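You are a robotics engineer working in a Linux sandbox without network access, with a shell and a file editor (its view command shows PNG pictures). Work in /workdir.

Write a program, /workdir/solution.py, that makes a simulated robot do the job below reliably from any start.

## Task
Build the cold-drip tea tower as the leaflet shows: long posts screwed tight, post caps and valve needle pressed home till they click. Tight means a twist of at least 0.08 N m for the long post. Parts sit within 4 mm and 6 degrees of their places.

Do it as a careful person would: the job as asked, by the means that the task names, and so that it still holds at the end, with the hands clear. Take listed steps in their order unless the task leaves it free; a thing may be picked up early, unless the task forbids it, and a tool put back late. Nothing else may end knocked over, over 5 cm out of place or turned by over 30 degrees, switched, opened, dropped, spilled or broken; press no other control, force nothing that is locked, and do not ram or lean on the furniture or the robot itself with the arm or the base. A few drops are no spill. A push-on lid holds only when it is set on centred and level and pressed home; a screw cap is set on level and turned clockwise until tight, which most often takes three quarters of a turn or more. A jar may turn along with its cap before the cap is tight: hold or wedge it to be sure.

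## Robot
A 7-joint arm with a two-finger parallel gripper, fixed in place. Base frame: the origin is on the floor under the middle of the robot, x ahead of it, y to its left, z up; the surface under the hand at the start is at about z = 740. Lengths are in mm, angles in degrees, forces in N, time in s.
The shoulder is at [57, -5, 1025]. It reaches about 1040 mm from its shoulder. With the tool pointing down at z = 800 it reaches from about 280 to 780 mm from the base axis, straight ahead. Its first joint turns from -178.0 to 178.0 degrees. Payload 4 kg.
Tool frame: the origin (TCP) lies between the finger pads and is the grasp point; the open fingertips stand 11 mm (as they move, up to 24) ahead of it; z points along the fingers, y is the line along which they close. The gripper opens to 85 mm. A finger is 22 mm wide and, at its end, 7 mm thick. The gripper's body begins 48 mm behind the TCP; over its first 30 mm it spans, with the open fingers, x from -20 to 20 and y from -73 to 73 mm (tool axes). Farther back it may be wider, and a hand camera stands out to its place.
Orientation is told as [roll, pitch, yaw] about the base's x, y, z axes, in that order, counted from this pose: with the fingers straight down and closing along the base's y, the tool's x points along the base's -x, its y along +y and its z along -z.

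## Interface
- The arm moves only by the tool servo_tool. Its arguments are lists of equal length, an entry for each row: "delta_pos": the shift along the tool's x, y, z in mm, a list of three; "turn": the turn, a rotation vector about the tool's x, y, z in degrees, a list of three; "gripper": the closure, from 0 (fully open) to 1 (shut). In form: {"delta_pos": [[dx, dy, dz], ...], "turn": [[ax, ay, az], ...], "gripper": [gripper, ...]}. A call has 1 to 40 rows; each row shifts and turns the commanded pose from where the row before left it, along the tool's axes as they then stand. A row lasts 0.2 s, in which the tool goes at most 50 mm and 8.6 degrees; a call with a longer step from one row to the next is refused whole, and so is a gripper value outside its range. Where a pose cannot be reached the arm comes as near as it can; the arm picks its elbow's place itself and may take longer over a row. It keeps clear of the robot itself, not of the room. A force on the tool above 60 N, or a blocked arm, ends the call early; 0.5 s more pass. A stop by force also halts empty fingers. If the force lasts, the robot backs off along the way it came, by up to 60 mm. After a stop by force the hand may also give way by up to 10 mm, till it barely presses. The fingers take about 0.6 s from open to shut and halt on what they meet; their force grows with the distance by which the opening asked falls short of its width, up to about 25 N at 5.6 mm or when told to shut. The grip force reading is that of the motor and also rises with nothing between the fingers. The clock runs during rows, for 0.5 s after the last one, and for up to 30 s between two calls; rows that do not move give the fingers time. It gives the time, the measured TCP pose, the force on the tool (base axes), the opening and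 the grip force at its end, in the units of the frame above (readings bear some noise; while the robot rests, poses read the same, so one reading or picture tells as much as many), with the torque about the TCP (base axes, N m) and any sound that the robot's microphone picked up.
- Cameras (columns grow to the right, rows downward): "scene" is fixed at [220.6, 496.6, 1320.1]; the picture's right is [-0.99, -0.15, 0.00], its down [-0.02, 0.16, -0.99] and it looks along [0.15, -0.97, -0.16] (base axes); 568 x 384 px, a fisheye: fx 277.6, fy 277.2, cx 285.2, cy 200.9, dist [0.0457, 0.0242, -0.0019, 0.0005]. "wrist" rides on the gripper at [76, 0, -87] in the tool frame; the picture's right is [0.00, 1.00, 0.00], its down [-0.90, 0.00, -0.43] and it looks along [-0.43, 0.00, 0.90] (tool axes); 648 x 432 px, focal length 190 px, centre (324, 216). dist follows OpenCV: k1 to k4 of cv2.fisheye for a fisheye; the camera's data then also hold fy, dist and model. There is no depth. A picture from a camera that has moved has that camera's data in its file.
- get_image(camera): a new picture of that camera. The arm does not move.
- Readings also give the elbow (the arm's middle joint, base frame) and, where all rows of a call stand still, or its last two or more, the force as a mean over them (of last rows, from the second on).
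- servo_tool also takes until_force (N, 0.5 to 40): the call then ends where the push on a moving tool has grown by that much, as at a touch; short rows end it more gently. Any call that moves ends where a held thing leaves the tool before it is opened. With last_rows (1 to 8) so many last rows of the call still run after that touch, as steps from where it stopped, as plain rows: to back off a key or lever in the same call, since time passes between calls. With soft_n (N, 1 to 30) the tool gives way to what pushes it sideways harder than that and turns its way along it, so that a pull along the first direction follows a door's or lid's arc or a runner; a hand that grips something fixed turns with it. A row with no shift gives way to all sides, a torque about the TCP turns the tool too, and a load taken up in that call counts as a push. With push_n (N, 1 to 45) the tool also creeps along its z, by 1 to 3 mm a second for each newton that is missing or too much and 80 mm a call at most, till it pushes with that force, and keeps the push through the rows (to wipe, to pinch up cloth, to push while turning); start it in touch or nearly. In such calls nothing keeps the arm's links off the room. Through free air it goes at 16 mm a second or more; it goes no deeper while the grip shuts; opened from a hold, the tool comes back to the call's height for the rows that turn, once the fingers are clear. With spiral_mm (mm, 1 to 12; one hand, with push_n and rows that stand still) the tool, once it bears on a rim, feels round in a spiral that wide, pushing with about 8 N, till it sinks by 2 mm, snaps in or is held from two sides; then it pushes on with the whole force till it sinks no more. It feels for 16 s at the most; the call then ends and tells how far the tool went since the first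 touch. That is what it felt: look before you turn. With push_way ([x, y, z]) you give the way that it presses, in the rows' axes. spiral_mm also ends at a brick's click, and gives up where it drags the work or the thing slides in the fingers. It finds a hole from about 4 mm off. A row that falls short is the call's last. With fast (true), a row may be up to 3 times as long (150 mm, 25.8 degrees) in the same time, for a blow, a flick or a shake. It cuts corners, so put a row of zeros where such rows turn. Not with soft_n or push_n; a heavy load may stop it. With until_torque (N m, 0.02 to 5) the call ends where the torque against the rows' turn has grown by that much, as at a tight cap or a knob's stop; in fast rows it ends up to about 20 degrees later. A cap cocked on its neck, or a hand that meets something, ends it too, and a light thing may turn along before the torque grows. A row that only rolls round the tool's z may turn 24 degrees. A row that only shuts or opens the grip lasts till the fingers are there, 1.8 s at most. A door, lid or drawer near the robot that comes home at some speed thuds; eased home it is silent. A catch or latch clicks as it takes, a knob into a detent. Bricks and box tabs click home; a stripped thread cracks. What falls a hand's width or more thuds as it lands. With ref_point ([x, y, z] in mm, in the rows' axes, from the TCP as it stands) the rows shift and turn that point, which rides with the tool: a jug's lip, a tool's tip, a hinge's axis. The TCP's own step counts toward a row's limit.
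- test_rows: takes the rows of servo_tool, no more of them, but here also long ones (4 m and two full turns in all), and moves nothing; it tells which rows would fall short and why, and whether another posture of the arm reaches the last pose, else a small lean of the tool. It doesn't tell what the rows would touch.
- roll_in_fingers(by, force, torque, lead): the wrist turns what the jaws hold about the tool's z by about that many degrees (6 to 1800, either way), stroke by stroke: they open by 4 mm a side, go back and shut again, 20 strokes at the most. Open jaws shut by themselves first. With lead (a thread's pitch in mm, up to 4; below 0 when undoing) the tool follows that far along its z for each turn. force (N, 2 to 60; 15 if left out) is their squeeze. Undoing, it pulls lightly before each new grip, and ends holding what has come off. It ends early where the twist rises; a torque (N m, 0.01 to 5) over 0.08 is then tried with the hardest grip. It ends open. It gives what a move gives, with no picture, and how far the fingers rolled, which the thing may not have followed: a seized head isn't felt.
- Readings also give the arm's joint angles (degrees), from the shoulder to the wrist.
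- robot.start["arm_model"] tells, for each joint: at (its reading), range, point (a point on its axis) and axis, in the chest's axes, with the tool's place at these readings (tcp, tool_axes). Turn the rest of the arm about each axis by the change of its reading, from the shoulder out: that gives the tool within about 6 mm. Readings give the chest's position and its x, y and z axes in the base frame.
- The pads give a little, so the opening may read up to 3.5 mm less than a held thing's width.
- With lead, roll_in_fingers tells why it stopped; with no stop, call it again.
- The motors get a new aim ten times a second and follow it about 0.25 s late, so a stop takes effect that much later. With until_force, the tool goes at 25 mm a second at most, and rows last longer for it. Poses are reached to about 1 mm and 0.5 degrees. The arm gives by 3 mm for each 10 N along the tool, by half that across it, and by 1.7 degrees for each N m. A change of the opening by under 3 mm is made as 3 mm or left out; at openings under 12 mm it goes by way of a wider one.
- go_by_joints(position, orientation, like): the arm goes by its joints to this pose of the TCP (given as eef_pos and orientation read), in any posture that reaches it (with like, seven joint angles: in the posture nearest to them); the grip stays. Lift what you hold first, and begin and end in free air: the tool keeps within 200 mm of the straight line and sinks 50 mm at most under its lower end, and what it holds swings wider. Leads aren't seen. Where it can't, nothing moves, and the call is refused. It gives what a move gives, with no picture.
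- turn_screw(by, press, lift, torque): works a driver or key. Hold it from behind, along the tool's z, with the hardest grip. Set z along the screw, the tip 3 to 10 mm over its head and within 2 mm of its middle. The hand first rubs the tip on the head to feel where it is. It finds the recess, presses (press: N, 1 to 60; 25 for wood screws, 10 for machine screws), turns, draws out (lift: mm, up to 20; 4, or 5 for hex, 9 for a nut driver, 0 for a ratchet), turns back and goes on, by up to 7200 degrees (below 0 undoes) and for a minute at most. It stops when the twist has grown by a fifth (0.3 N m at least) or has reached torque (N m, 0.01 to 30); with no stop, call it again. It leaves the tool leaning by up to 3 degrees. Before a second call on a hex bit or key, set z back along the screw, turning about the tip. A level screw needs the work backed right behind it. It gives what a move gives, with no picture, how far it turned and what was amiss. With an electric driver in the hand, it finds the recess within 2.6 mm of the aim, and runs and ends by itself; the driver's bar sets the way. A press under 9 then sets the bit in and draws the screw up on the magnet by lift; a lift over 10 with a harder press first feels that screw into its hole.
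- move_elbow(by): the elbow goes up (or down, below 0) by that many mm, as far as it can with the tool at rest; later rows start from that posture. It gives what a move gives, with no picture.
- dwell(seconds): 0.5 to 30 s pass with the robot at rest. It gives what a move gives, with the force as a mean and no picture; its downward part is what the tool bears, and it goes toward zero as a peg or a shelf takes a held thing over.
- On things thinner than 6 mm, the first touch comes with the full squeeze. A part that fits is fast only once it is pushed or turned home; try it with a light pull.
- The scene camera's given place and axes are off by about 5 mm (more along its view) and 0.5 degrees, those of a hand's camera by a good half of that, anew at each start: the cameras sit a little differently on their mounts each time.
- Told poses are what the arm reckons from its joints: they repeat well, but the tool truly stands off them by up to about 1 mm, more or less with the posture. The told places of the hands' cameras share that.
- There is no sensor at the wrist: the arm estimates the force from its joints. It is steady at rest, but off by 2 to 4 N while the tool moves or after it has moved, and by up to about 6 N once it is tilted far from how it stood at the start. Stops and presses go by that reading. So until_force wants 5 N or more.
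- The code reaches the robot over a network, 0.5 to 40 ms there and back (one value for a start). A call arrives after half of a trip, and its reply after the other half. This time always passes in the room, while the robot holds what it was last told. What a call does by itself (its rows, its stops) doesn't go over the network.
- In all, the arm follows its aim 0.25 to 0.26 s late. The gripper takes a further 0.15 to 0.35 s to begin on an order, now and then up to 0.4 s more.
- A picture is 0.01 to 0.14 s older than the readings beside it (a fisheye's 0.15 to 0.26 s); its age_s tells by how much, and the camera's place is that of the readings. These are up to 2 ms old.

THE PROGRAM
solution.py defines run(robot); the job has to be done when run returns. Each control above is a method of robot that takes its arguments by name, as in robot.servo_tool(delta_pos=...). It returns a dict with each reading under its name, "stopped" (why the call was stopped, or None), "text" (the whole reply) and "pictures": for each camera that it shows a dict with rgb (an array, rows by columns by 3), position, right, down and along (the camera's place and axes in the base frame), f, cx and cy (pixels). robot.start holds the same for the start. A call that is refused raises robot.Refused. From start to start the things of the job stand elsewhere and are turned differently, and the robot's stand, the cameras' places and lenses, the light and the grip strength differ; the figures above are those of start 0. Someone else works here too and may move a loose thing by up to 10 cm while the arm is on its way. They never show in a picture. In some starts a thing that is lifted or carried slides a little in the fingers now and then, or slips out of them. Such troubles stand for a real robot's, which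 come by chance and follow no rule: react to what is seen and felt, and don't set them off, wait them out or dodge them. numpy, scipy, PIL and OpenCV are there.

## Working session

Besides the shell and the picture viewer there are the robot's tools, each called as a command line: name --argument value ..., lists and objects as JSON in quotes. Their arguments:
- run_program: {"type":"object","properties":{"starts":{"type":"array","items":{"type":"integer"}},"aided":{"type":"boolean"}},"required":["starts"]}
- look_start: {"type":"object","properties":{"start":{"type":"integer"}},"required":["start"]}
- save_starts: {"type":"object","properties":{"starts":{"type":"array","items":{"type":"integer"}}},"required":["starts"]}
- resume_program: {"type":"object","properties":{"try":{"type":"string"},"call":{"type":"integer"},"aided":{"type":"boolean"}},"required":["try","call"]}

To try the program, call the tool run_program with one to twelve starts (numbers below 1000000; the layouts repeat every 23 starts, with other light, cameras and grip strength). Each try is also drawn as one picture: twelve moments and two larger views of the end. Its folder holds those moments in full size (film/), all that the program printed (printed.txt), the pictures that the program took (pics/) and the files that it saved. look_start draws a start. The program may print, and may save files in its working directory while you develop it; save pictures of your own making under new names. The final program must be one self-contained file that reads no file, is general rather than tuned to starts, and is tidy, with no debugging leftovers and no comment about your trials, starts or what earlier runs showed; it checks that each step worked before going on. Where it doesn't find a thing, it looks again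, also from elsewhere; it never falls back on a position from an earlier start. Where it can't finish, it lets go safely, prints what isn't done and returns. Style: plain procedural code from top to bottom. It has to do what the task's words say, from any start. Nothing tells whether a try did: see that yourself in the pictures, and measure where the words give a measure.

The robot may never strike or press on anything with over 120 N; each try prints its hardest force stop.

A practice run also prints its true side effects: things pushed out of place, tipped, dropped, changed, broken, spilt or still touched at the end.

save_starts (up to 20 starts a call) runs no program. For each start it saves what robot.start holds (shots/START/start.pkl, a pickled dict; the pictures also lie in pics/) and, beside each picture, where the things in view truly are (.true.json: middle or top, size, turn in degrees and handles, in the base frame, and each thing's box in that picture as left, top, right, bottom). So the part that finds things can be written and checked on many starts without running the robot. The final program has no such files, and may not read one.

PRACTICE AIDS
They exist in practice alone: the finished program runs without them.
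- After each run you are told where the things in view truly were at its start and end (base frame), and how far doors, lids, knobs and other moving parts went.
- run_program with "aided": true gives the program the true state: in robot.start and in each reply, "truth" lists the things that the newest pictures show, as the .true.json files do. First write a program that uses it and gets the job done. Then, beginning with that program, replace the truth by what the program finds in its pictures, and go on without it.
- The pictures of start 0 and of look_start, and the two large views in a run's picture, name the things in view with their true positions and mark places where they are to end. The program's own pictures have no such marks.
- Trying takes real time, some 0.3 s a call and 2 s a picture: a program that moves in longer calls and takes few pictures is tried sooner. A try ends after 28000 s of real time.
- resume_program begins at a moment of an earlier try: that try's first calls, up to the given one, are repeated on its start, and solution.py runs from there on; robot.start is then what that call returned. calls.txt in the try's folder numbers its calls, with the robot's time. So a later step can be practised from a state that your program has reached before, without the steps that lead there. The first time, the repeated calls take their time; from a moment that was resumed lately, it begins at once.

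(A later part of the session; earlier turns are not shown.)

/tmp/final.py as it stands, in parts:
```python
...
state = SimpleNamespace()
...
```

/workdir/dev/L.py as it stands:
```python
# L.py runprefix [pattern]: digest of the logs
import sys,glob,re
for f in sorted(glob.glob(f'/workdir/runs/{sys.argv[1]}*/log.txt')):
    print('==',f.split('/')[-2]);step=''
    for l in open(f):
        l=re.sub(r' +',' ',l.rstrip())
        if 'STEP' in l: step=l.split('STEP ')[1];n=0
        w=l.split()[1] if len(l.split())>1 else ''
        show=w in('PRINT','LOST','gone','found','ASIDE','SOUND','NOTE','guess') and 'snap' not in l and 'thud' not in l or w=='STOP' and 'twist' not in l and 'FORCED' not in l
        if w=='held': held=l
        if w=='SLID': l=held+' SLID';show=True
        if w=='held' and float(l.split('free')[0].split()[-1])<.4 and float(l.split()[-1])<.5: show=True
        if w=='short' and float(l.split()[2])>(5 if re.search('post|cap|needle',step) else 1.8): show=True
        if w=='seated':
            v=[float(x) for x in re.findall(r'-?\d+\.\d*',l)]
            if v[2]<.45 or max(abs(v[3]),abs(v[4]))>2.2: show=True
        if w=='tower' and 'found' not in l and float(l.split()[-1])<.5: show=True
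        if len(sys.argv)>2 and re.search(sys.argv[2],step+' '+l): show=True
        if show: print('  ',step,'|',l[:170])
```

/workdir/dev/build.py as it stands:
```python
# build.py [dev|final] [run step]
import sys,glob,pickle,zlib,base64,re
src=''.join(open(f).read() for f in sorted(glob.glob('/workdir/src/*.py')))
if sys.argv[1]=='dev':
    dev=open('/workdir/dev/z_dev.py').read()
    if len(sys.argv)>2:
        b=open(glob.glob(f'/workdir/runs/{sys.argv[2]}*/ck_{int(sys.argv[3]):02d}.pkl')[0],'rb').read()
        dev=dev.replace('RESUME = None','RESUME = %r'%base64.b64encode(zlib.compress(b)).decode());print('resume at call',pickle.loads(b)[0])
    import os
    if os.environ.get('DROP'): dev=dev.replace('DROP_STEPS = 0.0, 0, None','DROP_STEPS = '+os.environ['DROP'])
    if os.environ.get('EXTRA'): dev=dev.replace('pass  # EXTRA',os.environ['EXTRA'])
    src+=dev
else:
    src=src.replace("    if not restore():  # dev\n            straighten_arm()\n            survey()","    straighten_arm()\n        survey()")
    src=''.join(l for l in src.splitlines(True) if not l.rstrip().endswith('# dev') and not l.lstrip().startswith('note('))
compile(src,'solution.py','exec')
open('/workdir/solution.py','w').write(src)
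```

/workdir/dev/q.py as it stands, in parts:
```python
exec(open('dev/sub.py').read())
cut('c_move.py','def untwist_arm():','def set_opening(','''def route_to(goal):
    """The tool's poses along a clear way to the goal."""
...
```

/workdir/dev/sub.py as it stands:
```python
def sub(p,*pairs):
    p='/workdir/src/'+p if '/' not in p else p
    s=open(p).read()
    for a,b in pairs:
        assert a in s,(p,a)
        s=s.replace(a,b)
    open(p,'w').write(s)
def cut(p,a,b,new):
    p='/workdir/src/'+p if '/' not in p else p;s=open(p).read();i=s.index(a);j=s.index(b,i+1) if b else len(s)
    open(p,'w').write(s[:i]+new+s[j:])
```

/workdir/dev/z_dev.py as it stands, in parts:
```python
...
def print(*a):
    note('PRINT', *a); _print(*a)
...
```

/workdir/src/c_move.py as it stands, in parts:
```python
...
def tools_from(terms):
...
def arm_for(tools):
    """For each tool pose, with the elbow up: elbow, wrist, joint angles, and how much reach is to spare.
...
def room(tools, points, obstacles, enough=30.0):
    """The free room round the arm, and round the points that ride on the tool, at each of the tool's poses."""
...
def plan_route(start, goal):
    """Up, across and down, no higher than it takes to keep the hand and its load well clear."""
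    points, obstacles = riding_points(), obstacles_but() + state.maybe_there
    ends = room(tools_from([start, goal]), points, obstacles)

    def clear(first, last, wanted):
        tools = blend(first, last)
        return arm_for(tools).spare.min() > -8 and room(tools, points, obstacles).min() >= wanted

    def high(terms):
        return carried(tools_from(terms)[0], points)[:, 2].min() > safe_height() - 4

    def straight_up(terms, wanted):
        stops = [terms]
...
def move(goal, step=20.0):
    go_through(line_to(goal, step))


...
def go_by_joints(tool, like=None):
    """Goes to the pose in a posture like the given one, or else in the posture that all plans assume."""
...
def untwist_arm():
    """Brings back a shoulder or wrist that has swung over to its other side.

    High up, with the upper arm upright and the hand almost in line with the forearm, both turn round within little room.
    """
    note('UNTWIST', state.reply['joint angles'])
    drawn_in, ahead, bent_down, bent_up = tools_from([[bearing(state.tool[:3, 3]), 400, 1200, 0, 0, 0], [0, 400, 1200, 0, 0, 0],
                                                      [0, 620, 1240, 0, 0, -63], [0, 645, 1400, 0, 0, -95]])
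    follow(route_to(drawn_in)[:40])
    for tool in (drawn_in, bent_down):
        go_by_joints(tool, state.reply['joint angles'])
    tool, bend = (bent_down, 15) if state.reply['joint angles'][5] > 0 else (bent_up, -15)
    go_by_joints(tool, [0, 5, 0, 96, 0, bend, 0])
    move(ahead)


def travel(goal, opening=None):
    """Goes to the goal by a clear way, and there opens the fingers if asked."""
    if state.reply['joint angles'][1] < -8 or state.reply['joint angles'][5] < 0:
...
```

```bash
cd /workdir; python - <<'E'
exec(open('dev/sub.py').read())
sub('c_move.py',("""    for tool in (drawn_in, bent_down):
        go_by_joints(tool, state.reply['joint angles'])
    tool, bend = (bent_down, 15) if state.reply['joint angles'][5] > 0 else (bent_up, -15)
    go_by_joints(tool, [0, 5, 0, 96, 0, bend, 0])
    move(ahead)
""","""    try:
        for tool in (drawn_in, bent_down):
            go_by_joints(tool, state.reply['joint angles'])
        tool, bend = (bent_down, 15) if state.reply['joint angles'][5] > 0 else (bent_up, -15)
        go_by_joints(tool, [0, 5, 0, 96, 0, bend, 0])
    except state.robot.Refused as refusal:
        print('Trouble:', refusal)
    move(ahead)
"""),
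("""    ends = room(tools_from([start, goal]), points, obstacles)
""","""    ends = room(tools_from([start, goal]), points, obstacles)
    least_spare = min(-8, arm_for(tools_from(start)).spare[0] - 3)
"""),
("spare.min() > -8 and room","spare.min() > least_spare and room"))
E
DROP="0.15,11,None" python dev/build.py dev
```

```text
(no output)
```

run_program --starts '[127,134,135,136,137,138,139,140,141,142,143,144]' --aided true

```text
start 127: the program ran to its end; ended at 1164 s after 595 calls; force stops 0; side effects: none; picture: runs/058_start127/film.png
truly, at the start (base frame, mm): tower base middle [514.0, -70.0, 757.0], turned -90.0 degrees; short post middle [442.0, 323.0, 791.0], turned 81.0 degrees; short post middle [491.0, 315.0, 791.0], turned 81.0 degrees; short post middle [540.0, 306.0, 791.0], turned 81.0 degrees; shelf ring middle [394.0, 166.0, 747.0], turned 109.0 degrees; shelf ring middle [591.0, 142.0, 747.0], turned 160.0 degrees; glass carafe middle [569.0, -255.0, 779.0], turned 171.0 degrees; carafe funnel middle [358.0, -2.0, 748.0], turned -83.0 degrees; short leaf glass middle [754.0, -163.0, 776.0], turned -3.0 degrees; tall water glass middle [590.0, -587.0, 787.0], turned 55.0 degrees; stemmed leaf filter middle [673.0, -128.0, 777.0], turned -32.0 degrees; drip spreader middle [810.0, -474.0, 748.0], turned -80.0 degrees; ice grid middle [416.0, -433.0, 773.0], turned -31.0 degrees; wooden lid middle [394.0, -245.0, 748.0], turned -35.0 degrees; long post middle [449.0, 370.0, 827.0], turned 81.0 degrees; post cap middle [472.0, -510.0, 750.0], turned 45.0 degrees
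truly, at the end (base frame, mm): tower base middle [514.0, -70.0, 757.0], turned -90.0 degrees; short post middle [482.0, -127.0, 959.0], turned 51.0 degrees; shelf ring middle [514.0, -70.0, 987.0], turned 30.0 degrees; shelf ring middle [515.0, -70.0, 906.0], turned 150.0 degrees; glass carafe middle [514.0, -69.0, 803.0], turned 136.0 degrees; short leaf glass middle [514.0, -69.0, 894.0], turned 48.0 degrees; tall water glass middle [514.0, -69.0, 1003.0], turned 95.0 degrees; stemmed leaf filter middle [514.0, -68.0, 910.0], turned -31.0 degrees; ice grid middle [514.0, -68.0, 1031.0], turned 23.0 degrees; wooden lid middle [515.0, -69.0, 1052.0], turned -10.0 degrees; long post middle [481.0, -127.0, 845.0], turned 66.0 degrees; post cap middle [580.0, -69.0, 1005.0], turned 92.0 degrees; long post middle [580.0, -70.0, 845.0], turned 33.0 degrees; post cap middle [481.0, -13.0, 1005.0], turned -167.0 degrees; post cap middle [482.0, -127.0, 1005.0], turned -37.0 degrees; copper valve needle middle [514.0, -69.0, 1019.0], turned 27.0 degrees
Trouble: the leaf glass is not where it was
END done 20 cpu 68 time 1164.2 MB 369

start 134: the program ran to its end; ended at 1156 s after 575 calls; force stops 0; side effects: none; picture: runs/058_start134/film.png
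truly, at the start (base frame, mm): tower base middle [537.0, 119.0, 757.0], turned -178.0 degrees; short post middle [337.0, 510.0, 791.0], turned 106.0 degrees; short post middle [385.0, 524.0, 791.0], turned 106.0 degrees; short post middle [433.0, 538.0, 791.0], turned 106.0 degrees; shelf ring middle [312.0, 284.0, 747.0], turned 10.0 degrees; shelf ring middle [517.0, 347.0, 747.0], turned 70.0 degrees; glass carafe middle [548.0, -37.0, 779.0], turned 81.0 degrees; carafe funnel middle [322.0, 122.0, 748.0], turned -148.0 degrees; short leaf glass middle [706.0, -143.0, 776.0], turned 31.0 degrees; tall water glass middle [323.0, -290.0, 787.0], turned 96.0 degrees; stemmed leaf filter middle [385.0, 34.0, 777.0], turned -28.0 degrees; drip spreader middle [313.0, -158.0, 748.0], turned -90.0 degrees; ice grid middle [441.0, -329.0, 773.0], turned -15.0 degrees; wooden lid middle [429.0, -78.0, 748.0], turned 105.0 degrees; long post middle [324.0, 556.0, 827.0], turned 106.0 degrees; post cap middle [469.0, -166.0, 750.0], turned 9.0 degrees
truly, at the end (base frame, mm): tower base middle [536.0, 119.0, 757.0], turned -179.0 degrees; short post middle [479.0, 150.0, 959.0], turned 89.0 degrees; shelf ring middle [536.0, 119.0, 987.0], turned -59.0 degrees; shelf ring middle [537.0, 119.0, 906.0], turned 61.0 degrees; glass carafe middle [536.0, 119.0, 803.0], turned 82.0 degrees; tall water glass middle [537.0, 119.0, 1003.0], turned 162.0 degrees; ice grid middle [537.0, 120.0, 1031.0], turned 56.0 degrees; wooden lid middle [536.0, 119.0, 1052.0], turned 131.0 degrees; long post middle [479.0, 150.0, 845.0], turned 63.0 degrees; post cap middle [593.0, 153.0, 1005.0], turned 34.0 degrees; long post middle [593.0, 153.0, 845.0], turned 88.0 degrees; post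 cap middle [479.0, 150.0, 1005.0], turned 28.0 degrees; post cap middle [538.0, 53.0, 1005.0], turned 64.0 degrees; copper valve needle middle [537.0, 120.0, 1019.0], turned 58.0 degrees
Trouble: the cap is not where it was
END done 20 cpu 58 time 1155.9 MB 363

start 135: the program ran to its end; ended at 1229 s after 625 calls; force stops 0; side effects: none; picture: runs/058_start135/film.png
truly, at the start (base frame, mm): tower base middle [464.0, 130.0, 757.0], turned -90.0 degrees; short post middle [353.0, 483.0, 791.0], turned 94.0 degrees; short post middle [403.0, 486.0, 791.0], turned 94.0 degrees; short post middle [453.0, 490.0, 791.0], turned 94.0 degrees; shelf ring middle [349.0, 342.0, 747.0], turned 110.0 degrees; shelf ring middle [541.0, 342.0, 747.0], turned 160.0 degrees; glass carafe middle [642.0, 50.0, 779.0], turned 39.0 degrees; carafe funnel middle [425.0, -125.0, 748.0], turned 68.0 degrees; short leaf glass middle [746.0, -66.0, 776.0], turned -113.0 degrees; tall water glass middle [688.0, -242.0, 787.0], turned 48.0 degrees; stemmed leaf filter middle [323.0, -339.0, 777.0], turned -129.0 degrees; drip spreader middle [310.0, 81.0, 748.0], turned 153.0 degrees; ice grid middle [456.0, -37.0, 773.0], turned -20.0 degrees; wooden lid middle [327.0, -78.0, 748.0], turned 28.0 degrees; long post middle [350.0, 531.0, 827.0], turned 94.0 degrees; post cap middle [374.0, -282.0, 750.0], turned -79.0 degrees
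truly, at the end (base frame, mm): tower base middle [464.0, 130.0, 757.0], turned -90.0 degrees; short post middle [431.0, 188.0, 959.0], turned 93.0 degrees; shelf ring middle [464.0, 131.0, 987.0], turned 150.0 degrees; shelf ring middle [464.0, 130.0, 906.0], turned 150.0 degrees; glass carafe middle [464.0, 130.0, 803.0], turned 94.0 degrees; tall water glass middle [463.0, 131.0, 1003.0], turned 88.0 degrees; ice grid middle [463.0, 131.0, 1031.0], turned 35.0 degrees; wooden lid middle [463.0, 131.0, 1052.0], turned 70.0 degrees; long post middle [431.0, 188.0, 845.0], turned 95.0 degrees; post cap middle [431.0, 74.0, 1005.0], turned -31.0 degrees; long post middle [530.0, 130.0, 845.0], turned 49.0 degrees; post cap middle [431.0, 188.0, 1005.0], turned 48.0 degrees; long post middle [431.0, 73.0, 845.0], turned 80.0 degrees; post cap middle [530.0, 131.0, 1005.0], turned 157.0 degrees; copper valve needle middle [463.0, 131.0, 1019.0], turned 48.0 degrees
Trouble: the short post slipped out of the fingers
Trouble: the short post slipped out of the fingers
Trouble: the lid slipped out of the fingers
END done 20 cpu 75 time 1228.9 MB 365

start 136: the program ran to its end; ended at 1196 s after 600 calls; force stops 0; side effects: none; picture: runs/058_start136/film.png
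truly, at the start (base frame, mm): tower base middle [495.0, 30.0, 757.0], turned -90.0 degrees; short post middle [474.0, 416.0, 791.0], turned 79.0 degrees; short post middle [523.0, 406.0, 791.0], turned 79.0 degrees; short post middle [572.0, 397.0, 791.0], turned 79.0 degrees; shelf ring middle [349.0, 242.0, 747.0], turned 110.0 degrees; shelf ring middle [557.0, 253.0, 747.0], turned 163.0 degrees; glass carafe middle [759.0, -206.0, 779.0], turned 127.0 degrees; carafe funnel middle [382.0, -184.0, 748.0], turned 78.0 degrees; short leaf glass middle [317.0, -39.0, 776.0], turned 69.0 degrees; tall water glass middle [440.0, -474.0, 787.0], turned -20.0 degrees; stemmed leaf filter middle [474.0, -120.0, 777.0], turned 40.0 degrees; drip spreader middle [411.0, -381.0, 748.0], turned 112.0 degrees; ice grid middle [323.0, -319.0, 773.0], turned -64.0 degrees; wooden lid middle [598.0, -164.0, 748.0], turned 74.0 degrees; long post middle [483.0, 463.0, 827.0], turned 79.0 degrees; post cap middle [394.0, -256.0, 750.0], turned -75.0 degrees
truly, at the end (base frame, mm): tower base middle [495.0, 30.0, 757.0], turned -90.0 degrees; short post middle [462.0, 87.0, 959.0], turned 80.0 degrees; short post middle [561.0, 30.0, 959.0], turned 45.0 degrees; shelf ring middle [495.0, 30.0, 987.0], turned 30.0 degrees; shelf ring middle [495.0, 30.0, 906.0], turned 150.0 degrees; glass carafe middle [496.0, 30.0, 803.0], turned -93.0 degrees; carafe funnel middle [495.0, 30.0, 843.0], turned 108.0 degrees; short leaf glass middle [495.0, 30.0, 894.0], turned -31.0 degrees; tall water glass middle [496.0, 29.0, 1003.0], turned 34.0 degrees; drip spreader middle [496.0, 29.0, 932.0], turned 146.0 degrees; ice grid middle [497.0, 30.0, 1031.0], turned -10.0 degrees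; wooden lid middle [496.0, 29.0, 1052.0], turned 160.0 degrees; long post middle [462.0, -27.0, 845.0], turned 75.0 degrees; post cap middle [561.0, 30.0, 1005.0], turned -50.0 degrees; long post middle [561.0, 30.0, 845.0], turned 40.0 degrees; post cap middle [462.0, 87.0, 1005.0], turned -32.0 degrees
Trouble: the short post slipped out of the fingers
Trouble: the lid slipped out of the fingers
END done 20 cpu 66 time 1195.9 MB 371

start 137: the program ran to its end; ended at 1328 s after 673 calls; force stops 0; side effects: none; picture: runs/058_start137/film.png
truly, at the start (base frame, mm): tower base middle [581.0, -79.0, 757.0], turned 89.0 degrees; short post middle [431.0, 312.0, 791.0], turned 80.0 degrees; short post middle [480.0, 304.0, 791.0], turned 80.0 degrees; short post middle [529.0, 296.0, 791.0], turned 80.0 degrees; shelf ring middle [421.0, 145.0, 747.0], turned 118.0 degrees; shelf ring middle [632.0, 161.0, 747.0], turned -7.0 degrees; glass carafe middle [656.0, -249.0, 779.0], turned 86.0 degrees; carafe funnel middle [343.0, -43.0, 748.0], turned -160.0 degrees; short leaf glass middle [695.0, -395.0, 776.0], turned 9.0 degrees; tall water glass middle [450.0, -351.0, 787.0], turned 9.0 degrees; stemmed leaf filter middle [361.0, -174.0, 777.0], turned 6.0 degrees; drip spreader middle [331.0, -508.0, 748.0], turned -128.0 degrees; ice grid middle [454.0, -265.0, 773.0], turned 29.0 degrees; wooden lid middle [365.0, -260.0, 748.0], turned 15.0 degrees; long post middle [439.0, 360.0, 827.0], turned 80.0 degrees; post cap middle [377.0, -372.0, 750.0], turned 151.0 degrees
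truly, at the end (base frame, mm): tower base middle [581.0, -79.0, 757.0], turned 89.0 degrees; short post middle [515.0, -78.0, 959.0], turned 54.0 degrees; short post middle [613.0, -137.0, 959.0], turned 29.0 degrees; shelf ring middle [581.0, -80.0, 987.0], turned 89.0 degrees; shelf ring middle [581.0, -80.0, 906.0], turned -31.0 degrees; glass carafe middle [582.0, -80.0, 803.0], turned 105.0 degrees; short leaf glass middle [581.0, -81.0, 894.0], turned 34.0 degrees; tall water glass middle [581.0, -80.0, 1003.0], turned 38.0 degrees; ice grid middle [580.0, -80.0, 1031.0], turned 53.0 degrees; wooden lid middle [581.0, -81.0, 1052.0], turned 46.0 degrees; long post middle [613.0, -137.0, 845.0], turned 22.0 degrees; post cap middle [515.0, -78.0, 1005.0], turned 155.0 degrees; long post middle [515.0, -78.0, 845.0], turned 74.0 degrees; post cap middle [615.0, -23.0, 1005.0], turned -164.0 degrees; post cap middle [613.0, -137.0, 1005.0], turned 173.0 degrees; copper valve needle middle [581.0, -80.0, 1019.0], turned 30.0 degrees
Trouble: the carafe slipped out of the fingers
Trouble: the cap slipped out of the fingers
Trouble: the lid slipped out of the fingers
END done 20 cpu 94 time 1327.8 MB 365

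start 138: the program ran to its end; ended at 1399 s after 702 calls; force stops 0; side effects: none; picture: runs/058_start138/film.png
truly, at the start (base frame, mm): tower base middle [523.0, -44.0, 757.0], turned -90.0 degrees; short post middle [465.0, 362.0, 791.0], turned 74.0 degrees; short post middle [513.0, 348.0, 791.0], turned 74.0 degrees; short post middle [561.0, 334.0, 791.0], turned 74.0 degrees; shelf ring middle [401.0, 168.0, 747.0], turned 111.0 degrees; shelf ring middle [627.0, 207.0, 747.0], turned 174.0 degrees; glass carafe middle [765.0, -150.0, 779.0], turned -96.0 degrees; carafe funnel middle [670.0, 52.0, 748.0], turned 20.0 degrees; short leaf glass middle [588.0, -519.0, 776.0], turned -136.0 degrees; tall water glass middle [801.0, -289.0, 787.0], turned 45.0 degrees; stemmed leaf filter middle [442.0, -524.0, 777.0], turned 58.0 degrees; drip spreader middle [464.0, -360.0, 748.0], turned 108.0 degrees; ice grid middle [532.0, -191.0, 773.0], turned 80.0 degrees; wooden lid middle [430.0, -258.0, 748.0], turned -175.0 degrees; long post middle [478.0, 408.0, 827.0], turned 74.0 degrees; post cap middle [672.0, -132.0, 750.0], turned 172.0 degrees
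truly, at the end (base frame, mm): tower base middle [523.0, -44.0, 757.0], turned -90.0 degrees; short post middle [490.0, -101.0, 959.0], turned 49.0 degrees; short post middle [490.0, 13.0, 959.0], turned 69.0 degrees; shelf ring middle [523.0, -44.0, 987.0], turned 30.0 degrees; shelf ring middle [524.0, -44.0, 906.0], turned 150.0 degrees; glass carafe middle [522.0, -44.0, 803.0], turned 24.0 degrees; carafe funnel middle [522.0, -44.0, 843.0], turned 135.0 degrees; short leaf glass middle [524.0, -44.0, 894.0], turned -96.0 degrees; tall water glass middle [523.0, -43.0, 1003.0], turned 60.0 degrees; drip spreader middle [524.0, -44.0, 932.0], turned 142.0 degrees; ice grid middle [523.0, -43.0, 1031.0], turned 120.0 degrees; wooden lid middle [522.0, -43.0, 1052.0], turned -134.0 degrees; long post middle [490.0, 13.0, 845.0], turned 71.0 degrees; post cap middle [490.0, 13.0, 1005.0], turned -178.0 degrees; long post middle [589.0, -44.0, 845.0], turned 57.0 degrees; post cap middle [589.0, -44.0, 1005.0], turned -130.0 degrees
Trouble: the long post slipped out of the fingers
Trouble: the filter slipped out of the fingers
Trouble: the cap slipped out of the fingers
Trouble: the cap slipped out of the fingers
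Trouble: the lid slipped out of the fingers
END done 20 cpu 99 time 1399.1 MB 366

start 139: the program ran to its end; ended at 288 s after 165 calls; force stops 1, the hardest at 84 N; side effects: none; picture: runs/058_start139/film.png
truly, at the start (base frame, mm): tower base middle [564.0, 30.0, 757.0], turned -90.0 degrees; short post middle [464.0, 425.0, 791.0], turned 80.0 degrees; short post middle [513.0, 416.0, 791.0], turned 80.0 degrees; short post middle [563.0, 408.0, 791.0], turned 80.0 degrees; shelf ring middle [457.0, 251.0, 747.0], turned 107.0 degrees; shelf ring middle [682.0, 272.0, 747.0], turned -96.0 degrees; glass carafe middle [754.0, -54.0, 779.0], turned 149.0 degrees; carafe funnel middle [394.0, 88.0, 748.0], turned -172.0 degrees; short leaf glass middle [777.0, -175.0, 776.0], turned -109.0 degrees; tall water glass middle [654.0, -478.0, 770.0], turned 2.0 degrees; stemmed leaf filter middle [492.0, -170.0, 777.0], turned -22.0 degrees; drip spreader middle [453.0, -285.0, 748.0], turned -107.0 degrees; ice grid middle [743.0, -377.0, 773.0], turned -102.0 degrees; wooden lid middle [393.0, -158.0, 748.0], turned 91.0 degrees; long post middle [472.0, 472.0, 827.0], turned 80.0 degrees; post cap middle [605.0, -176.0, 750.0], turned -90.0 degrees
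truly, at the end (base frame, mm): tower base middle [532.0, 64.0, 757.0], turned -70.0 degrees; short post middle [464.0, 425.0, 791.0], turned 80.0 degrees; short post middle [513.0, 416.0, 791.0], turned 80.0 degrees; short post middle [563.0, 408.0, 791.0], turned 80.0 degrees; shelf ring middle [457.0, 251.0, 747.0], turned 107.0 degrees; shelf ring middle [682.0, 272.0, 747.0], turned -96.0 degrees; glass carafe middle [754.0, -54.0, 779.0], turned 149.0 degrees; carafe funnel middle [394.0, 88.0, 748.0], turned -172.0 degrees; short leaf glass middle [777.0, -175.0, 776.0], turned -109.0 degrees; tall water glass middle [389.0, -365.0, 770.0], turned -168.0 degrees; stemmed leaf filter middle [492.0, -170.0, 777.0], turned -22.0 degrees; drip spreader middle [453.0, -285.0, 748.0], turned -107.0 degrees; ice grid middle [743.0, -377.0, 773.0], turned -102.0 degrees; wooden lid middle [393.0, -158.0, 748.0], turned 91.0 degrees; long post middle [583.0, 136.0, 772.0], turned 110.0 degrees; post cap middle [605.0, -176.0, 750.0], turned -90.0 degrees
Trouble: the long post slipped out of the fingers
Trouble: the arm was stopped: stopped in row 33: the force on the tool passed its limit at 84 N (the readings are from after the stop); the commanded pose is now the measured one
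Trouble: there is no place to put the long post down
Trouble: there is no place to put the long post down
Trouble: there is no place to put the long post down
Trouble: there is no place to put the long post down
Trouble: there is no place to put the long post down
Trouble: there is no place to put the long post down
Stopped: there is no place to put the long post down
Not done: long post, long post, long post, carafe, funnel, ring, leaf glass, filter, spreader, short post, short post, short post, ring, cap, cap, cap, water glass, needle, ice grid, lid
Trouble: there is no place to put the long post down
END done 0 cpu 55 time 288.1 MB 377

start 140: the program ran to its end; ended at 1416 s after 682 calls; force stops 0; side effects: none; picture: runs/058_start140/film.png
truly, at the start (base frame, mm): tower base middle [400.0, -91.0, 757.0], turned -180.0 degrees; short post middle [510.0, 320.0, 791.0], turned 80.0 degrees; short post middle [559.0, 312.0, 791.0], turned 80.0 degrees; short post middle [608.0, 303.0, 791.0], turned 80.0 degrees; shelf ring middle [344.0, 154.0, 747.0], turned 110.0 degrees; shelf ring middle [562.0, 177.0, 747.0], turned 179.0 degrees; glass carafe middle [577.0, -74.0, 779.0], turned -45.0 degrees; carafe funnel middle [567.0, -246.0, 748.0], turned -158.0 degrees; short leaf glass middle [700.0, -158.0, 776.0], turned -130.0 degrees; tall water glass middle [759.0, -318.0, 787.0], turned 64.0 degrees; stemmed leaf filter middle [304.0, -518.0, 777.0], turned -42.0 degrees; drip spreader middle [337.0, -432.0, 748.0], turned -140.0 degrees; ice grid middle [507.0, -586.0, 773.0], turned 117.0 degrees; wooden lid middle [330.0, -272.0, 748.0], turned 44.0 degrees; long post middle [518.0, 368.0, 827.0], turned 80.0 degrees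; post cap middle [348.0, -354.0, 750.0], turned -6.0 degrees
truly, at the end (base frame, mm): tower base middle [400.0, -91.0, 757.0], turned 180.0 degrees; short post middle [401.0, -157.0, 959.0], turned 40.0 degrees; shelf ring middle [401.0, -91.0, 987.0], turned 60.0 degrees; shelf ring middle [400.0, -92.0, 906.0], turned 60.0 degrees; glass carafe middle [401.0, -91.0, 803.0], turned -65.0 degrees; tall water glass middle [401.0, -92.0, 1003.0], turned 149.0 degrees; ice grid middle [402.0, -91.0, 1031.0], turned -1.0 degrees; wooden lid middle [402.0, -92.0, 1052.0], turned 73.0 degrees; long post middle [400.0, -157.0, 845.0], turned 45.0 degrees; post cap middle [344.0, -58.0, 1005.0], turned -166.0 degrees; post cap middle [401.0, -157.0, 1005.0], turned -71.0 degrees; post cap middle [458.0, -58.0, 1005.0], turned 36.0 degrees; copper valve needle middle [401.0, -92.0, 1019.0], turned 26.0 degrees
Trouble: the long post slipped out of the fingers
Trouble: the ice grid slipped out of the fingers
Trouble: the ice grid slipped out of the fingers
END done 20 cpu 288 time 1416.2 MB 359

start 141: the program ran to its end; ended at 1243 s after 624 calls; force stops 0; side effects: none; picture: runs/058_start141/film.png
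truly, at the start (base frame, mm): tower base middle [581.0, -85.0, 757.0], turned -92.0 degrees; short post middle [456.0, 308.0, 791.0], turned 103.0 degrees; short post middle [505.0, 319.0, 791.0], turned 103.0 degrees; short post middle [554.0, 331.0, 791.0], turned 103.0 degrees; shelf ring middle [443.0, 134.0, 747.0], turned 111.0 degrees; shelf ring middle [638.0, 156.0, 747.0], turned 164.0 degrees; glass carafe middle [485.0, -257.0, 779.0], turned 8.0 degrees; carafe funnel middle [383.0, -40.0, 748.0], turned 131.0 degrees; short leaf glass middle [688.0, -249.0, 776.0], turned -61.0 degrees; tall water glass middle [692.0, -571.0, 787.0], turned -22.0 degrees; stemmed leaf filter middle [526.0, -499.0, 777.0], turned 129.0 degrees; drip spreader middle [376.0, -302.0, 748.0], turned -25.0 degrees; ice grid middle [806.0, -227.0, 773.0], turned -99.0 degrees; wooden lid middle [474.0, -416.0, 748.0], turned 77.0 degrees; long post middle [445.0, 354.0, 827.0], turned 103.0 degrees; post cap middle [391.0, -170.0, 750.0], turned 43.0 degrees
truly, at the end (base frame, mm): tower base middle [581.0, -85.0, 757.0], turned -92.0 degrees; short post middle [546.0, -140.0, 959.0], turned 52.0 degrees; shelf ring middle [581.0, -84.0, 987.0], turned 148.0 degrees; shelf ring middle [581.0, -85.0, 906.0], turned 148.0 degrees; glass carafe middle [581.0, -84.0, 803.0], turned -24.0 degrees; tall water glass middle [580.0, -83.0, 1003.0], turned 25.0 degrees; ice grid middle [580.0, -83.0, 1031.0], turned -91.0 degrees; wooden lid middle [581.0, -84.0, 1052.0], turned 119.0 degrees; post cap middle [551.0, -26.0, 1005.0], turned 110.0 degrees; post cap middle [546.0, -140.0, 1005.0], turned 11.0 degrees; long post middle [546.0, -140.0, 845.0], turned 78.0 degrees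; post cap middle [647.0, -87.0, 1005.0], turned 179.0 degrees; copper valve needle middle [580.0, -83.0, 1019.0], turned 57.0 degrees
Trouble: the long post slipped out of the fingers
Trouble: the leaf glass slipped out of the fingers
Trouble: the lid slipped out of the fingers
END done 20 cpu 83 time 1242.5 MB 357

start 142: the program ran to its end; ended at 1726 s after 862 calls; force stops 0; side effects: dt cap0 on the floor; picture: runs/058_start142/film.png
truly, at the start (base frame, mm): tower base middle [488.0, 11.0, 757.0], turned 103.0 degrees; short post middle [497.0, 390.0, 791.0], turned 97.0 degrees; short post middle [547.0, 396.0, 791.0], turned 97.0 degrees; short post middle [597.0, 402.0, 791.0], turned 97.0 degrees; shelf ring middle [399.0, 242.0, 747.0], turned 110.0 degrees; shelf ring middle [601.0, 242.0, 747.0], turned 161.0 degrees; glass carafe middle [554.0, -180.0, 779.0], turned 95.0 degrees; carafe funnel middle [790.0, -275.0, 748.0], turned -2.0 degrees; short leaf glass middle [529.0, -297.0, 767.0], turned -114.0 degrees; tall water glass middle [558.0, -448.0, 787.0], turned -8.0 degrees; stemmed leaf filter middle [323.0, -375.0, 777.0], turned -108.0 degrees; drip spreader middle [447.0, -296.0, 748.0], turned -107.0 degrees; ice grid middle [464.0, -157.0, 773.0], turned -96.0 degrees; wooden lid middle [367.0, -174.0, 748.0], turned 125.0 degrees; long post middle [492.0, 438.0, 827.0], turned 97.0 degrees; post cap middle [317.0, 70.0, 750.0], turned -14.0 degrees
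truly, at the end (base frame, mm): tower base middle [488.0, 11.0, 757.0], turned 103.0 degrees; short post middle [424.0, -3.0, 959.0], turned 72.0 degrees; short post middle [508.0, 74.0, 959.0], turned 108.0 degrees; shelf ring middle [489.0, 12.0, 987.0], turned 103.0 degrees; shelf ring middle [488.0, 11.0, 906.0], turned 103.0 degrees; glass carafe middle [488.0, 12.0, 803.0], turned 127.0 degrees; carafe funnel middle [489.0, 12.0, 843.0], turned 123.0 degrees; short leaf glass middle [487.0, 11.0, 894.0], turned -45.0 degrees; drip spreader middle [488.0, 11.0, 932.0], turned -81.0 degrees; ice grid middle [464.0, -157.0, 773.0], turned -96.0 degrees; wooden lid middle [367.0, -174.0, 748.0], turned 125.0 degrees; long post middle [423.0, -3.0, 845.0], turned 49.0 degrees; post cap middle [327.0, 19.0, 750.0], turned 157.0 degrees; long post middle [508.0, 74.0, 845.0], turned 99.0 degrees; copper valve needle middle [447.0, 384.0, 805.0], turned 97.0 degrees; red tape gun middle [482.0, 647.0, 769.0], turned 5.0 degrees
Trouble: the long post slipped out of the fingers
Trouble: the funnel slipped out of the fingers
Trouble: the ring slipped out of the fingers
Trouble: the spreader is not where it was
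Trouble: the short post slipped out of the fingers
Trouble: the cap slipped out of the fingers
Trouble: there is no room to look from
Trouble: not found: cap
Stopped: not found: cap
Not done: cap, cap, cap, water glass, needle, ice grid, lid
END done 13 cpu 202 time 1726.0 MB 385

start 143: the program ran to its end; ended at 1314 s after 663 calls; force stops 0; side effects: none; picture: runs/058_start143/film.png
truly, at the start (base frame, mm): tower base middle [600.0, -22.0, 757.0], turned -88.0 degrees; short post middle [502.0, 361.0, 791.0], turned 85.0 degrees; short post middle [551.0, 356.0, 791.0], turned 85.0 degrees; short post middle [601.0, 351.0, 791.0], turned 85.0 degrees; shelf ring middle [503.0, 206.0, 747.0], turned 103.0 degrees; shelf ring middle [719.0, 208.0, 747.0], turned 161.0 degrees; glass carafe middle [841.0, -138.0, 779.0], turned 29.0 degrees; carafe funnel middle [604.0, -295.0, 748.0], turned -77.0 degrees; short leaf glass middle [563.0, -182.0, 776.0], turned -86.0 degrees; tall water glass middle [919.0, -256.0, 787.0], turned 125.0 degrees; stemmed leaf filter middle [435.0, -35.0, 777.0], turned 86.0 degrees; drip spreader middle [524.0, -295.0, 748.0], turned 83.0 degrees; ice grid middle [482.0, -422.0, 773.0], turned -69.0 degrees; wooden lid middle [423.0, -124.0, 748.0], turned -179.0 degrees; long post middle [506.0, 408.0, 827.0], turned 85.0 degrees; post cap middle [419.0, -192.0, 750.0], turned -122.0 degrees
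truly, at the end (base frame, mm): tower base middle [600.0, -22.0, 757.0], turned -88.0 degrees; short post middle [569.0, -80.0, 959.0], turned 65.0 degrees; shelf ring middle [601.0, -22.0, 906.0], turned 152.0 degrees; shelf ring middle [601.0, -22.0, 987.0], turned -88.0 degrees; glass carafe middle [601.0, -22.0, 803.0], turned -172.0 degrees; short leaf glass middle [601.0, -21.0, 894.0], turned 31.0 degrees; tall water glass middle [600.0, -22.0, 1003.0], turned 157.0 degrees; ice grid middle [600.0, -21.0, 1031.0], turned -28.0 degrees; wooden lid middle [601.0, -22.0, 1052.0], turned -165.0 degrees; long post middle [666.0, -20.0, 845.0], turned 42.0 degrees; post cap middle [569.0, -80.0, 1005.0], turned -56.0 degrees; long post middle [566.0, 34.0, 845.0], turned 76.0 degrees; post cap middle [667.0, -20.0, 1005.0], turned -96.0 degrees; long post middle [569.0, -80.0, 845.0], turned 36.0 degrees; post cap middle [566.0, 34.0, 1005.0], turned 16.0 degrees; copper valve needle middle [600.0, -22.0, 1019.0], turned 39.0 degrees
Trouble: the funnel slipped out of the fingers
Trouble: the leaf glass is not where it was
Trouble: the short post slipped out of the fingers
Trouble: the lid slipped out of the fingers
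END done 20 cpu 96 time 1313.7 MB 364

start 144: the program ran to its end; ended at 1244 s after 517 calls; force stops 0; side effects: none; picture: runs/058_start144/film.png
truly, at the start (base frame, mm): tower base middle [464.0, -70.0, 757.0], turned -90.0 degrees; short post middle [505.0, 315.0, 791.0], turned 94.0 degrees; short post middle [555.0, 319.0, 791.0], turned 94.0 degrees; short post middle [605.0, 322.0, 791.0], turned 94.0 degrees; shelf ring middle [350.0, 147.0, 747.0], turned 106.0 degrees; shelf ring middle [526.0, 189.0, 747.0], turned 177.0 degrees; glass carafe middle [612.0, -251.0, 779.0], turned 0.0 degrees; carafe funnel middle [303.0, -108.0, 748.0], turned -12.0 degrees; short leaf glass middle [736.0, -321.0, 776.0], turned 70.0 degrees; tall water glass middle [409.0, -590.0, 787.0], turned -141.0 degrees; stemmed leaf filter middle [331.0, -198.0, 777.0], turned -5.0 degrees; drip spreader middle [532.0, -570.0, 748.0], turned 46.0 degrees; ice grid middle [295.0, -327.0, 773.0], turned 141.0 degrees; wooden lid middle [322.0, -428.0, 748.0], turned -112.0 degrees; long post middle [502.0, 363.0, 827.0], turned 94.0 degrees; post cap middle [592.0, -141.0, 750.0], turned -4.0 degrees
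truly, at the end (base frame, mm): tower base middle [464.0, -70.0, 757.0], turned -90.0 degrees; short post middle [432.0, -128.0, 959.0], turned 45.0 degrees; short post middle [517.0, 286.0, 748.0], turned 94.0 degrees; short post middle [431.0, -14.0, 959.0], turned 60.0 degrees; shelf ring middle [464.0, -71.0, 906.0], turned -90.0 degrees; shelf ring middle [366.0, 149.0, 747.0], turned 176.0 degrees; glass carafe middle [463.0, -71.0, 803.0], turned -34.0 degrees; carafe funnel middle [463.0, -72.0, 843.0], turned 99.0 degrees; short leaf glass middle [464.0, -72.0, 894.0], turned 85.0 degrees; tall water glass middle [409.0, -590.0, 787.0], turned -141.0 degrees; stemmed leaf filter middle [463.0, -72.0, 910.0], turned 20.0 degrees; drip spreader middle [463.0, -72.0, 932.0], turned 81.0 degrees; ice grid middle [295.0, -327.0, 773.0], turned 141.0 degrees; wooden lid middle [322.0, -428.0, 748.0], turned -112.0 degrees; long post middle [431.0, -128.0, 845.0], turned 61.0 degrees; post cap middle [592.0, -141.0, 750.0], turned -4.0 degrees
Trouble: the short post slipped out of the fingers
Trouble: the ring slipped out of the fingers
Trouble: the ring is not where it was
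Trouble: the short post is out of reach
Trouble: the short post is out of reach
Trouble: the short post is out of reach
Trouble: the short post is out of reach
Trouble: the short post is out of reach
Trouble: the short post is out of reach
Stopped: the short post is out of reach
Not done: short post, ring, cap, cap, cap, water glass, needle, ice grid, lid
END done 11 cpu 248 time 1244.4 MB 354
```

```bash
cd /workdir && ls src dev runs | tail -60 && wc -l src/*.py && python dev/L.py 058_start139 | head -80
```

```text
046_start66
047_start66
048_start102
048_start104
048_start105
048_start96
048_start98
048_start99
049_start104
049_start111
049_start112
049_start114
049_start115
049_start116
049_start117
049_start118
049_start120
049_start123
049_start96
049_start99
050_start115
050_start125
050_start126
050_start127
050_start128
050_start129
050_start130
050_start131
050_start132
050_start133
051_start127
052_start127
053_start127
054_start66
055_start66
056_start66
057_start66
058_start127
058_start134
058_start135
058_start136
058_start137
058_start138
058_start139
058_start140
058_start141
058_start142
058_start143
058_start144

src:
a_head.py
b_fit.py
c_move.py
d_find.py
d_more.py
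e_look.py
f_plan.py
g_work.py
h_run.py
   118 src/a_head.py
   279 src/b_fit.py
   382 src/c_move.py
   316 src/d_find.py
   160 src/d_more.py
   170 src/e_look.py
   130 src/f_plan.py
   338 src/g_work.py
   249 src/h_run.py
  2142 total
== 058_start139
   0 long post | [41] ASIDE water glass [ 652.34 -432.73 769.7 0.75 -57.29] [ 397.79 -409.97 769.7 -11.93 56.04] 90.0 room 15.43
   0 long post | [76] held [-0.02 -0.06 -0.04 0.04 0.05 0. ] 0.44 free [-0.15 -0.03 9.58 0.06 -0.74 0. ] 0.59 SLID
   0 long post | [84] short 5.3 [0.76 0.76] [1.5, -0.1, 0.2] [-0.12, 0.05, 0.12]
   0 long post | [93] short 5.65 [0.96 0.79] [1.0, -0.2, 0.9] [0.04, 0.26, 0.06]
   0 long post | [101] short 5.55 [0.4 0.37] [-0.9, 0.2, 0.6] [-0.01, -0.05, 0.0]
   0 long post | [110] short 5.33 [1.1 1.16] [1.0, 0.1, 1.4] [0.02, 0.0, -0.07]
   0 long post | [113] held [ 0.01 -0.02 0.02 0. -0.01 0. ] 0.22 free [ 0.04 0.04 2.98 0.03 -0.28 0. ] 0.23
   0 long post | [113] tower [ 0.12 -0.06 -0.17 0.01 -0. -0.07] 0.11
   0 long post | [114] STOP stopped in row 5: the held thing left the tool; the commanded pose is now the measured one
   0 long post | [114] PRINT Trouble: the long post slipped out of the fingers
   0 long post | [132] guess long post [483. 106. 848.] 0 0.58
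   0 long post | [132] found again [('long post', array([483., 106., 848.]), 0, 164, 0.59)]
   0 long post | [144] tower [ 0.39 0.18 -0.12 -0.01 0.01 0.32] 0.09Traceback (most recent call last):
  File "/workdir/dev/L.py", line 17, in <module>
    if w=='tower' and 'found' not in l and float(l.split()[-1])<.5: show=True
                                           ~~~~~^^^^^^^^^^^^^^^
ValueError: could not convert string to float: '49.16]'
```

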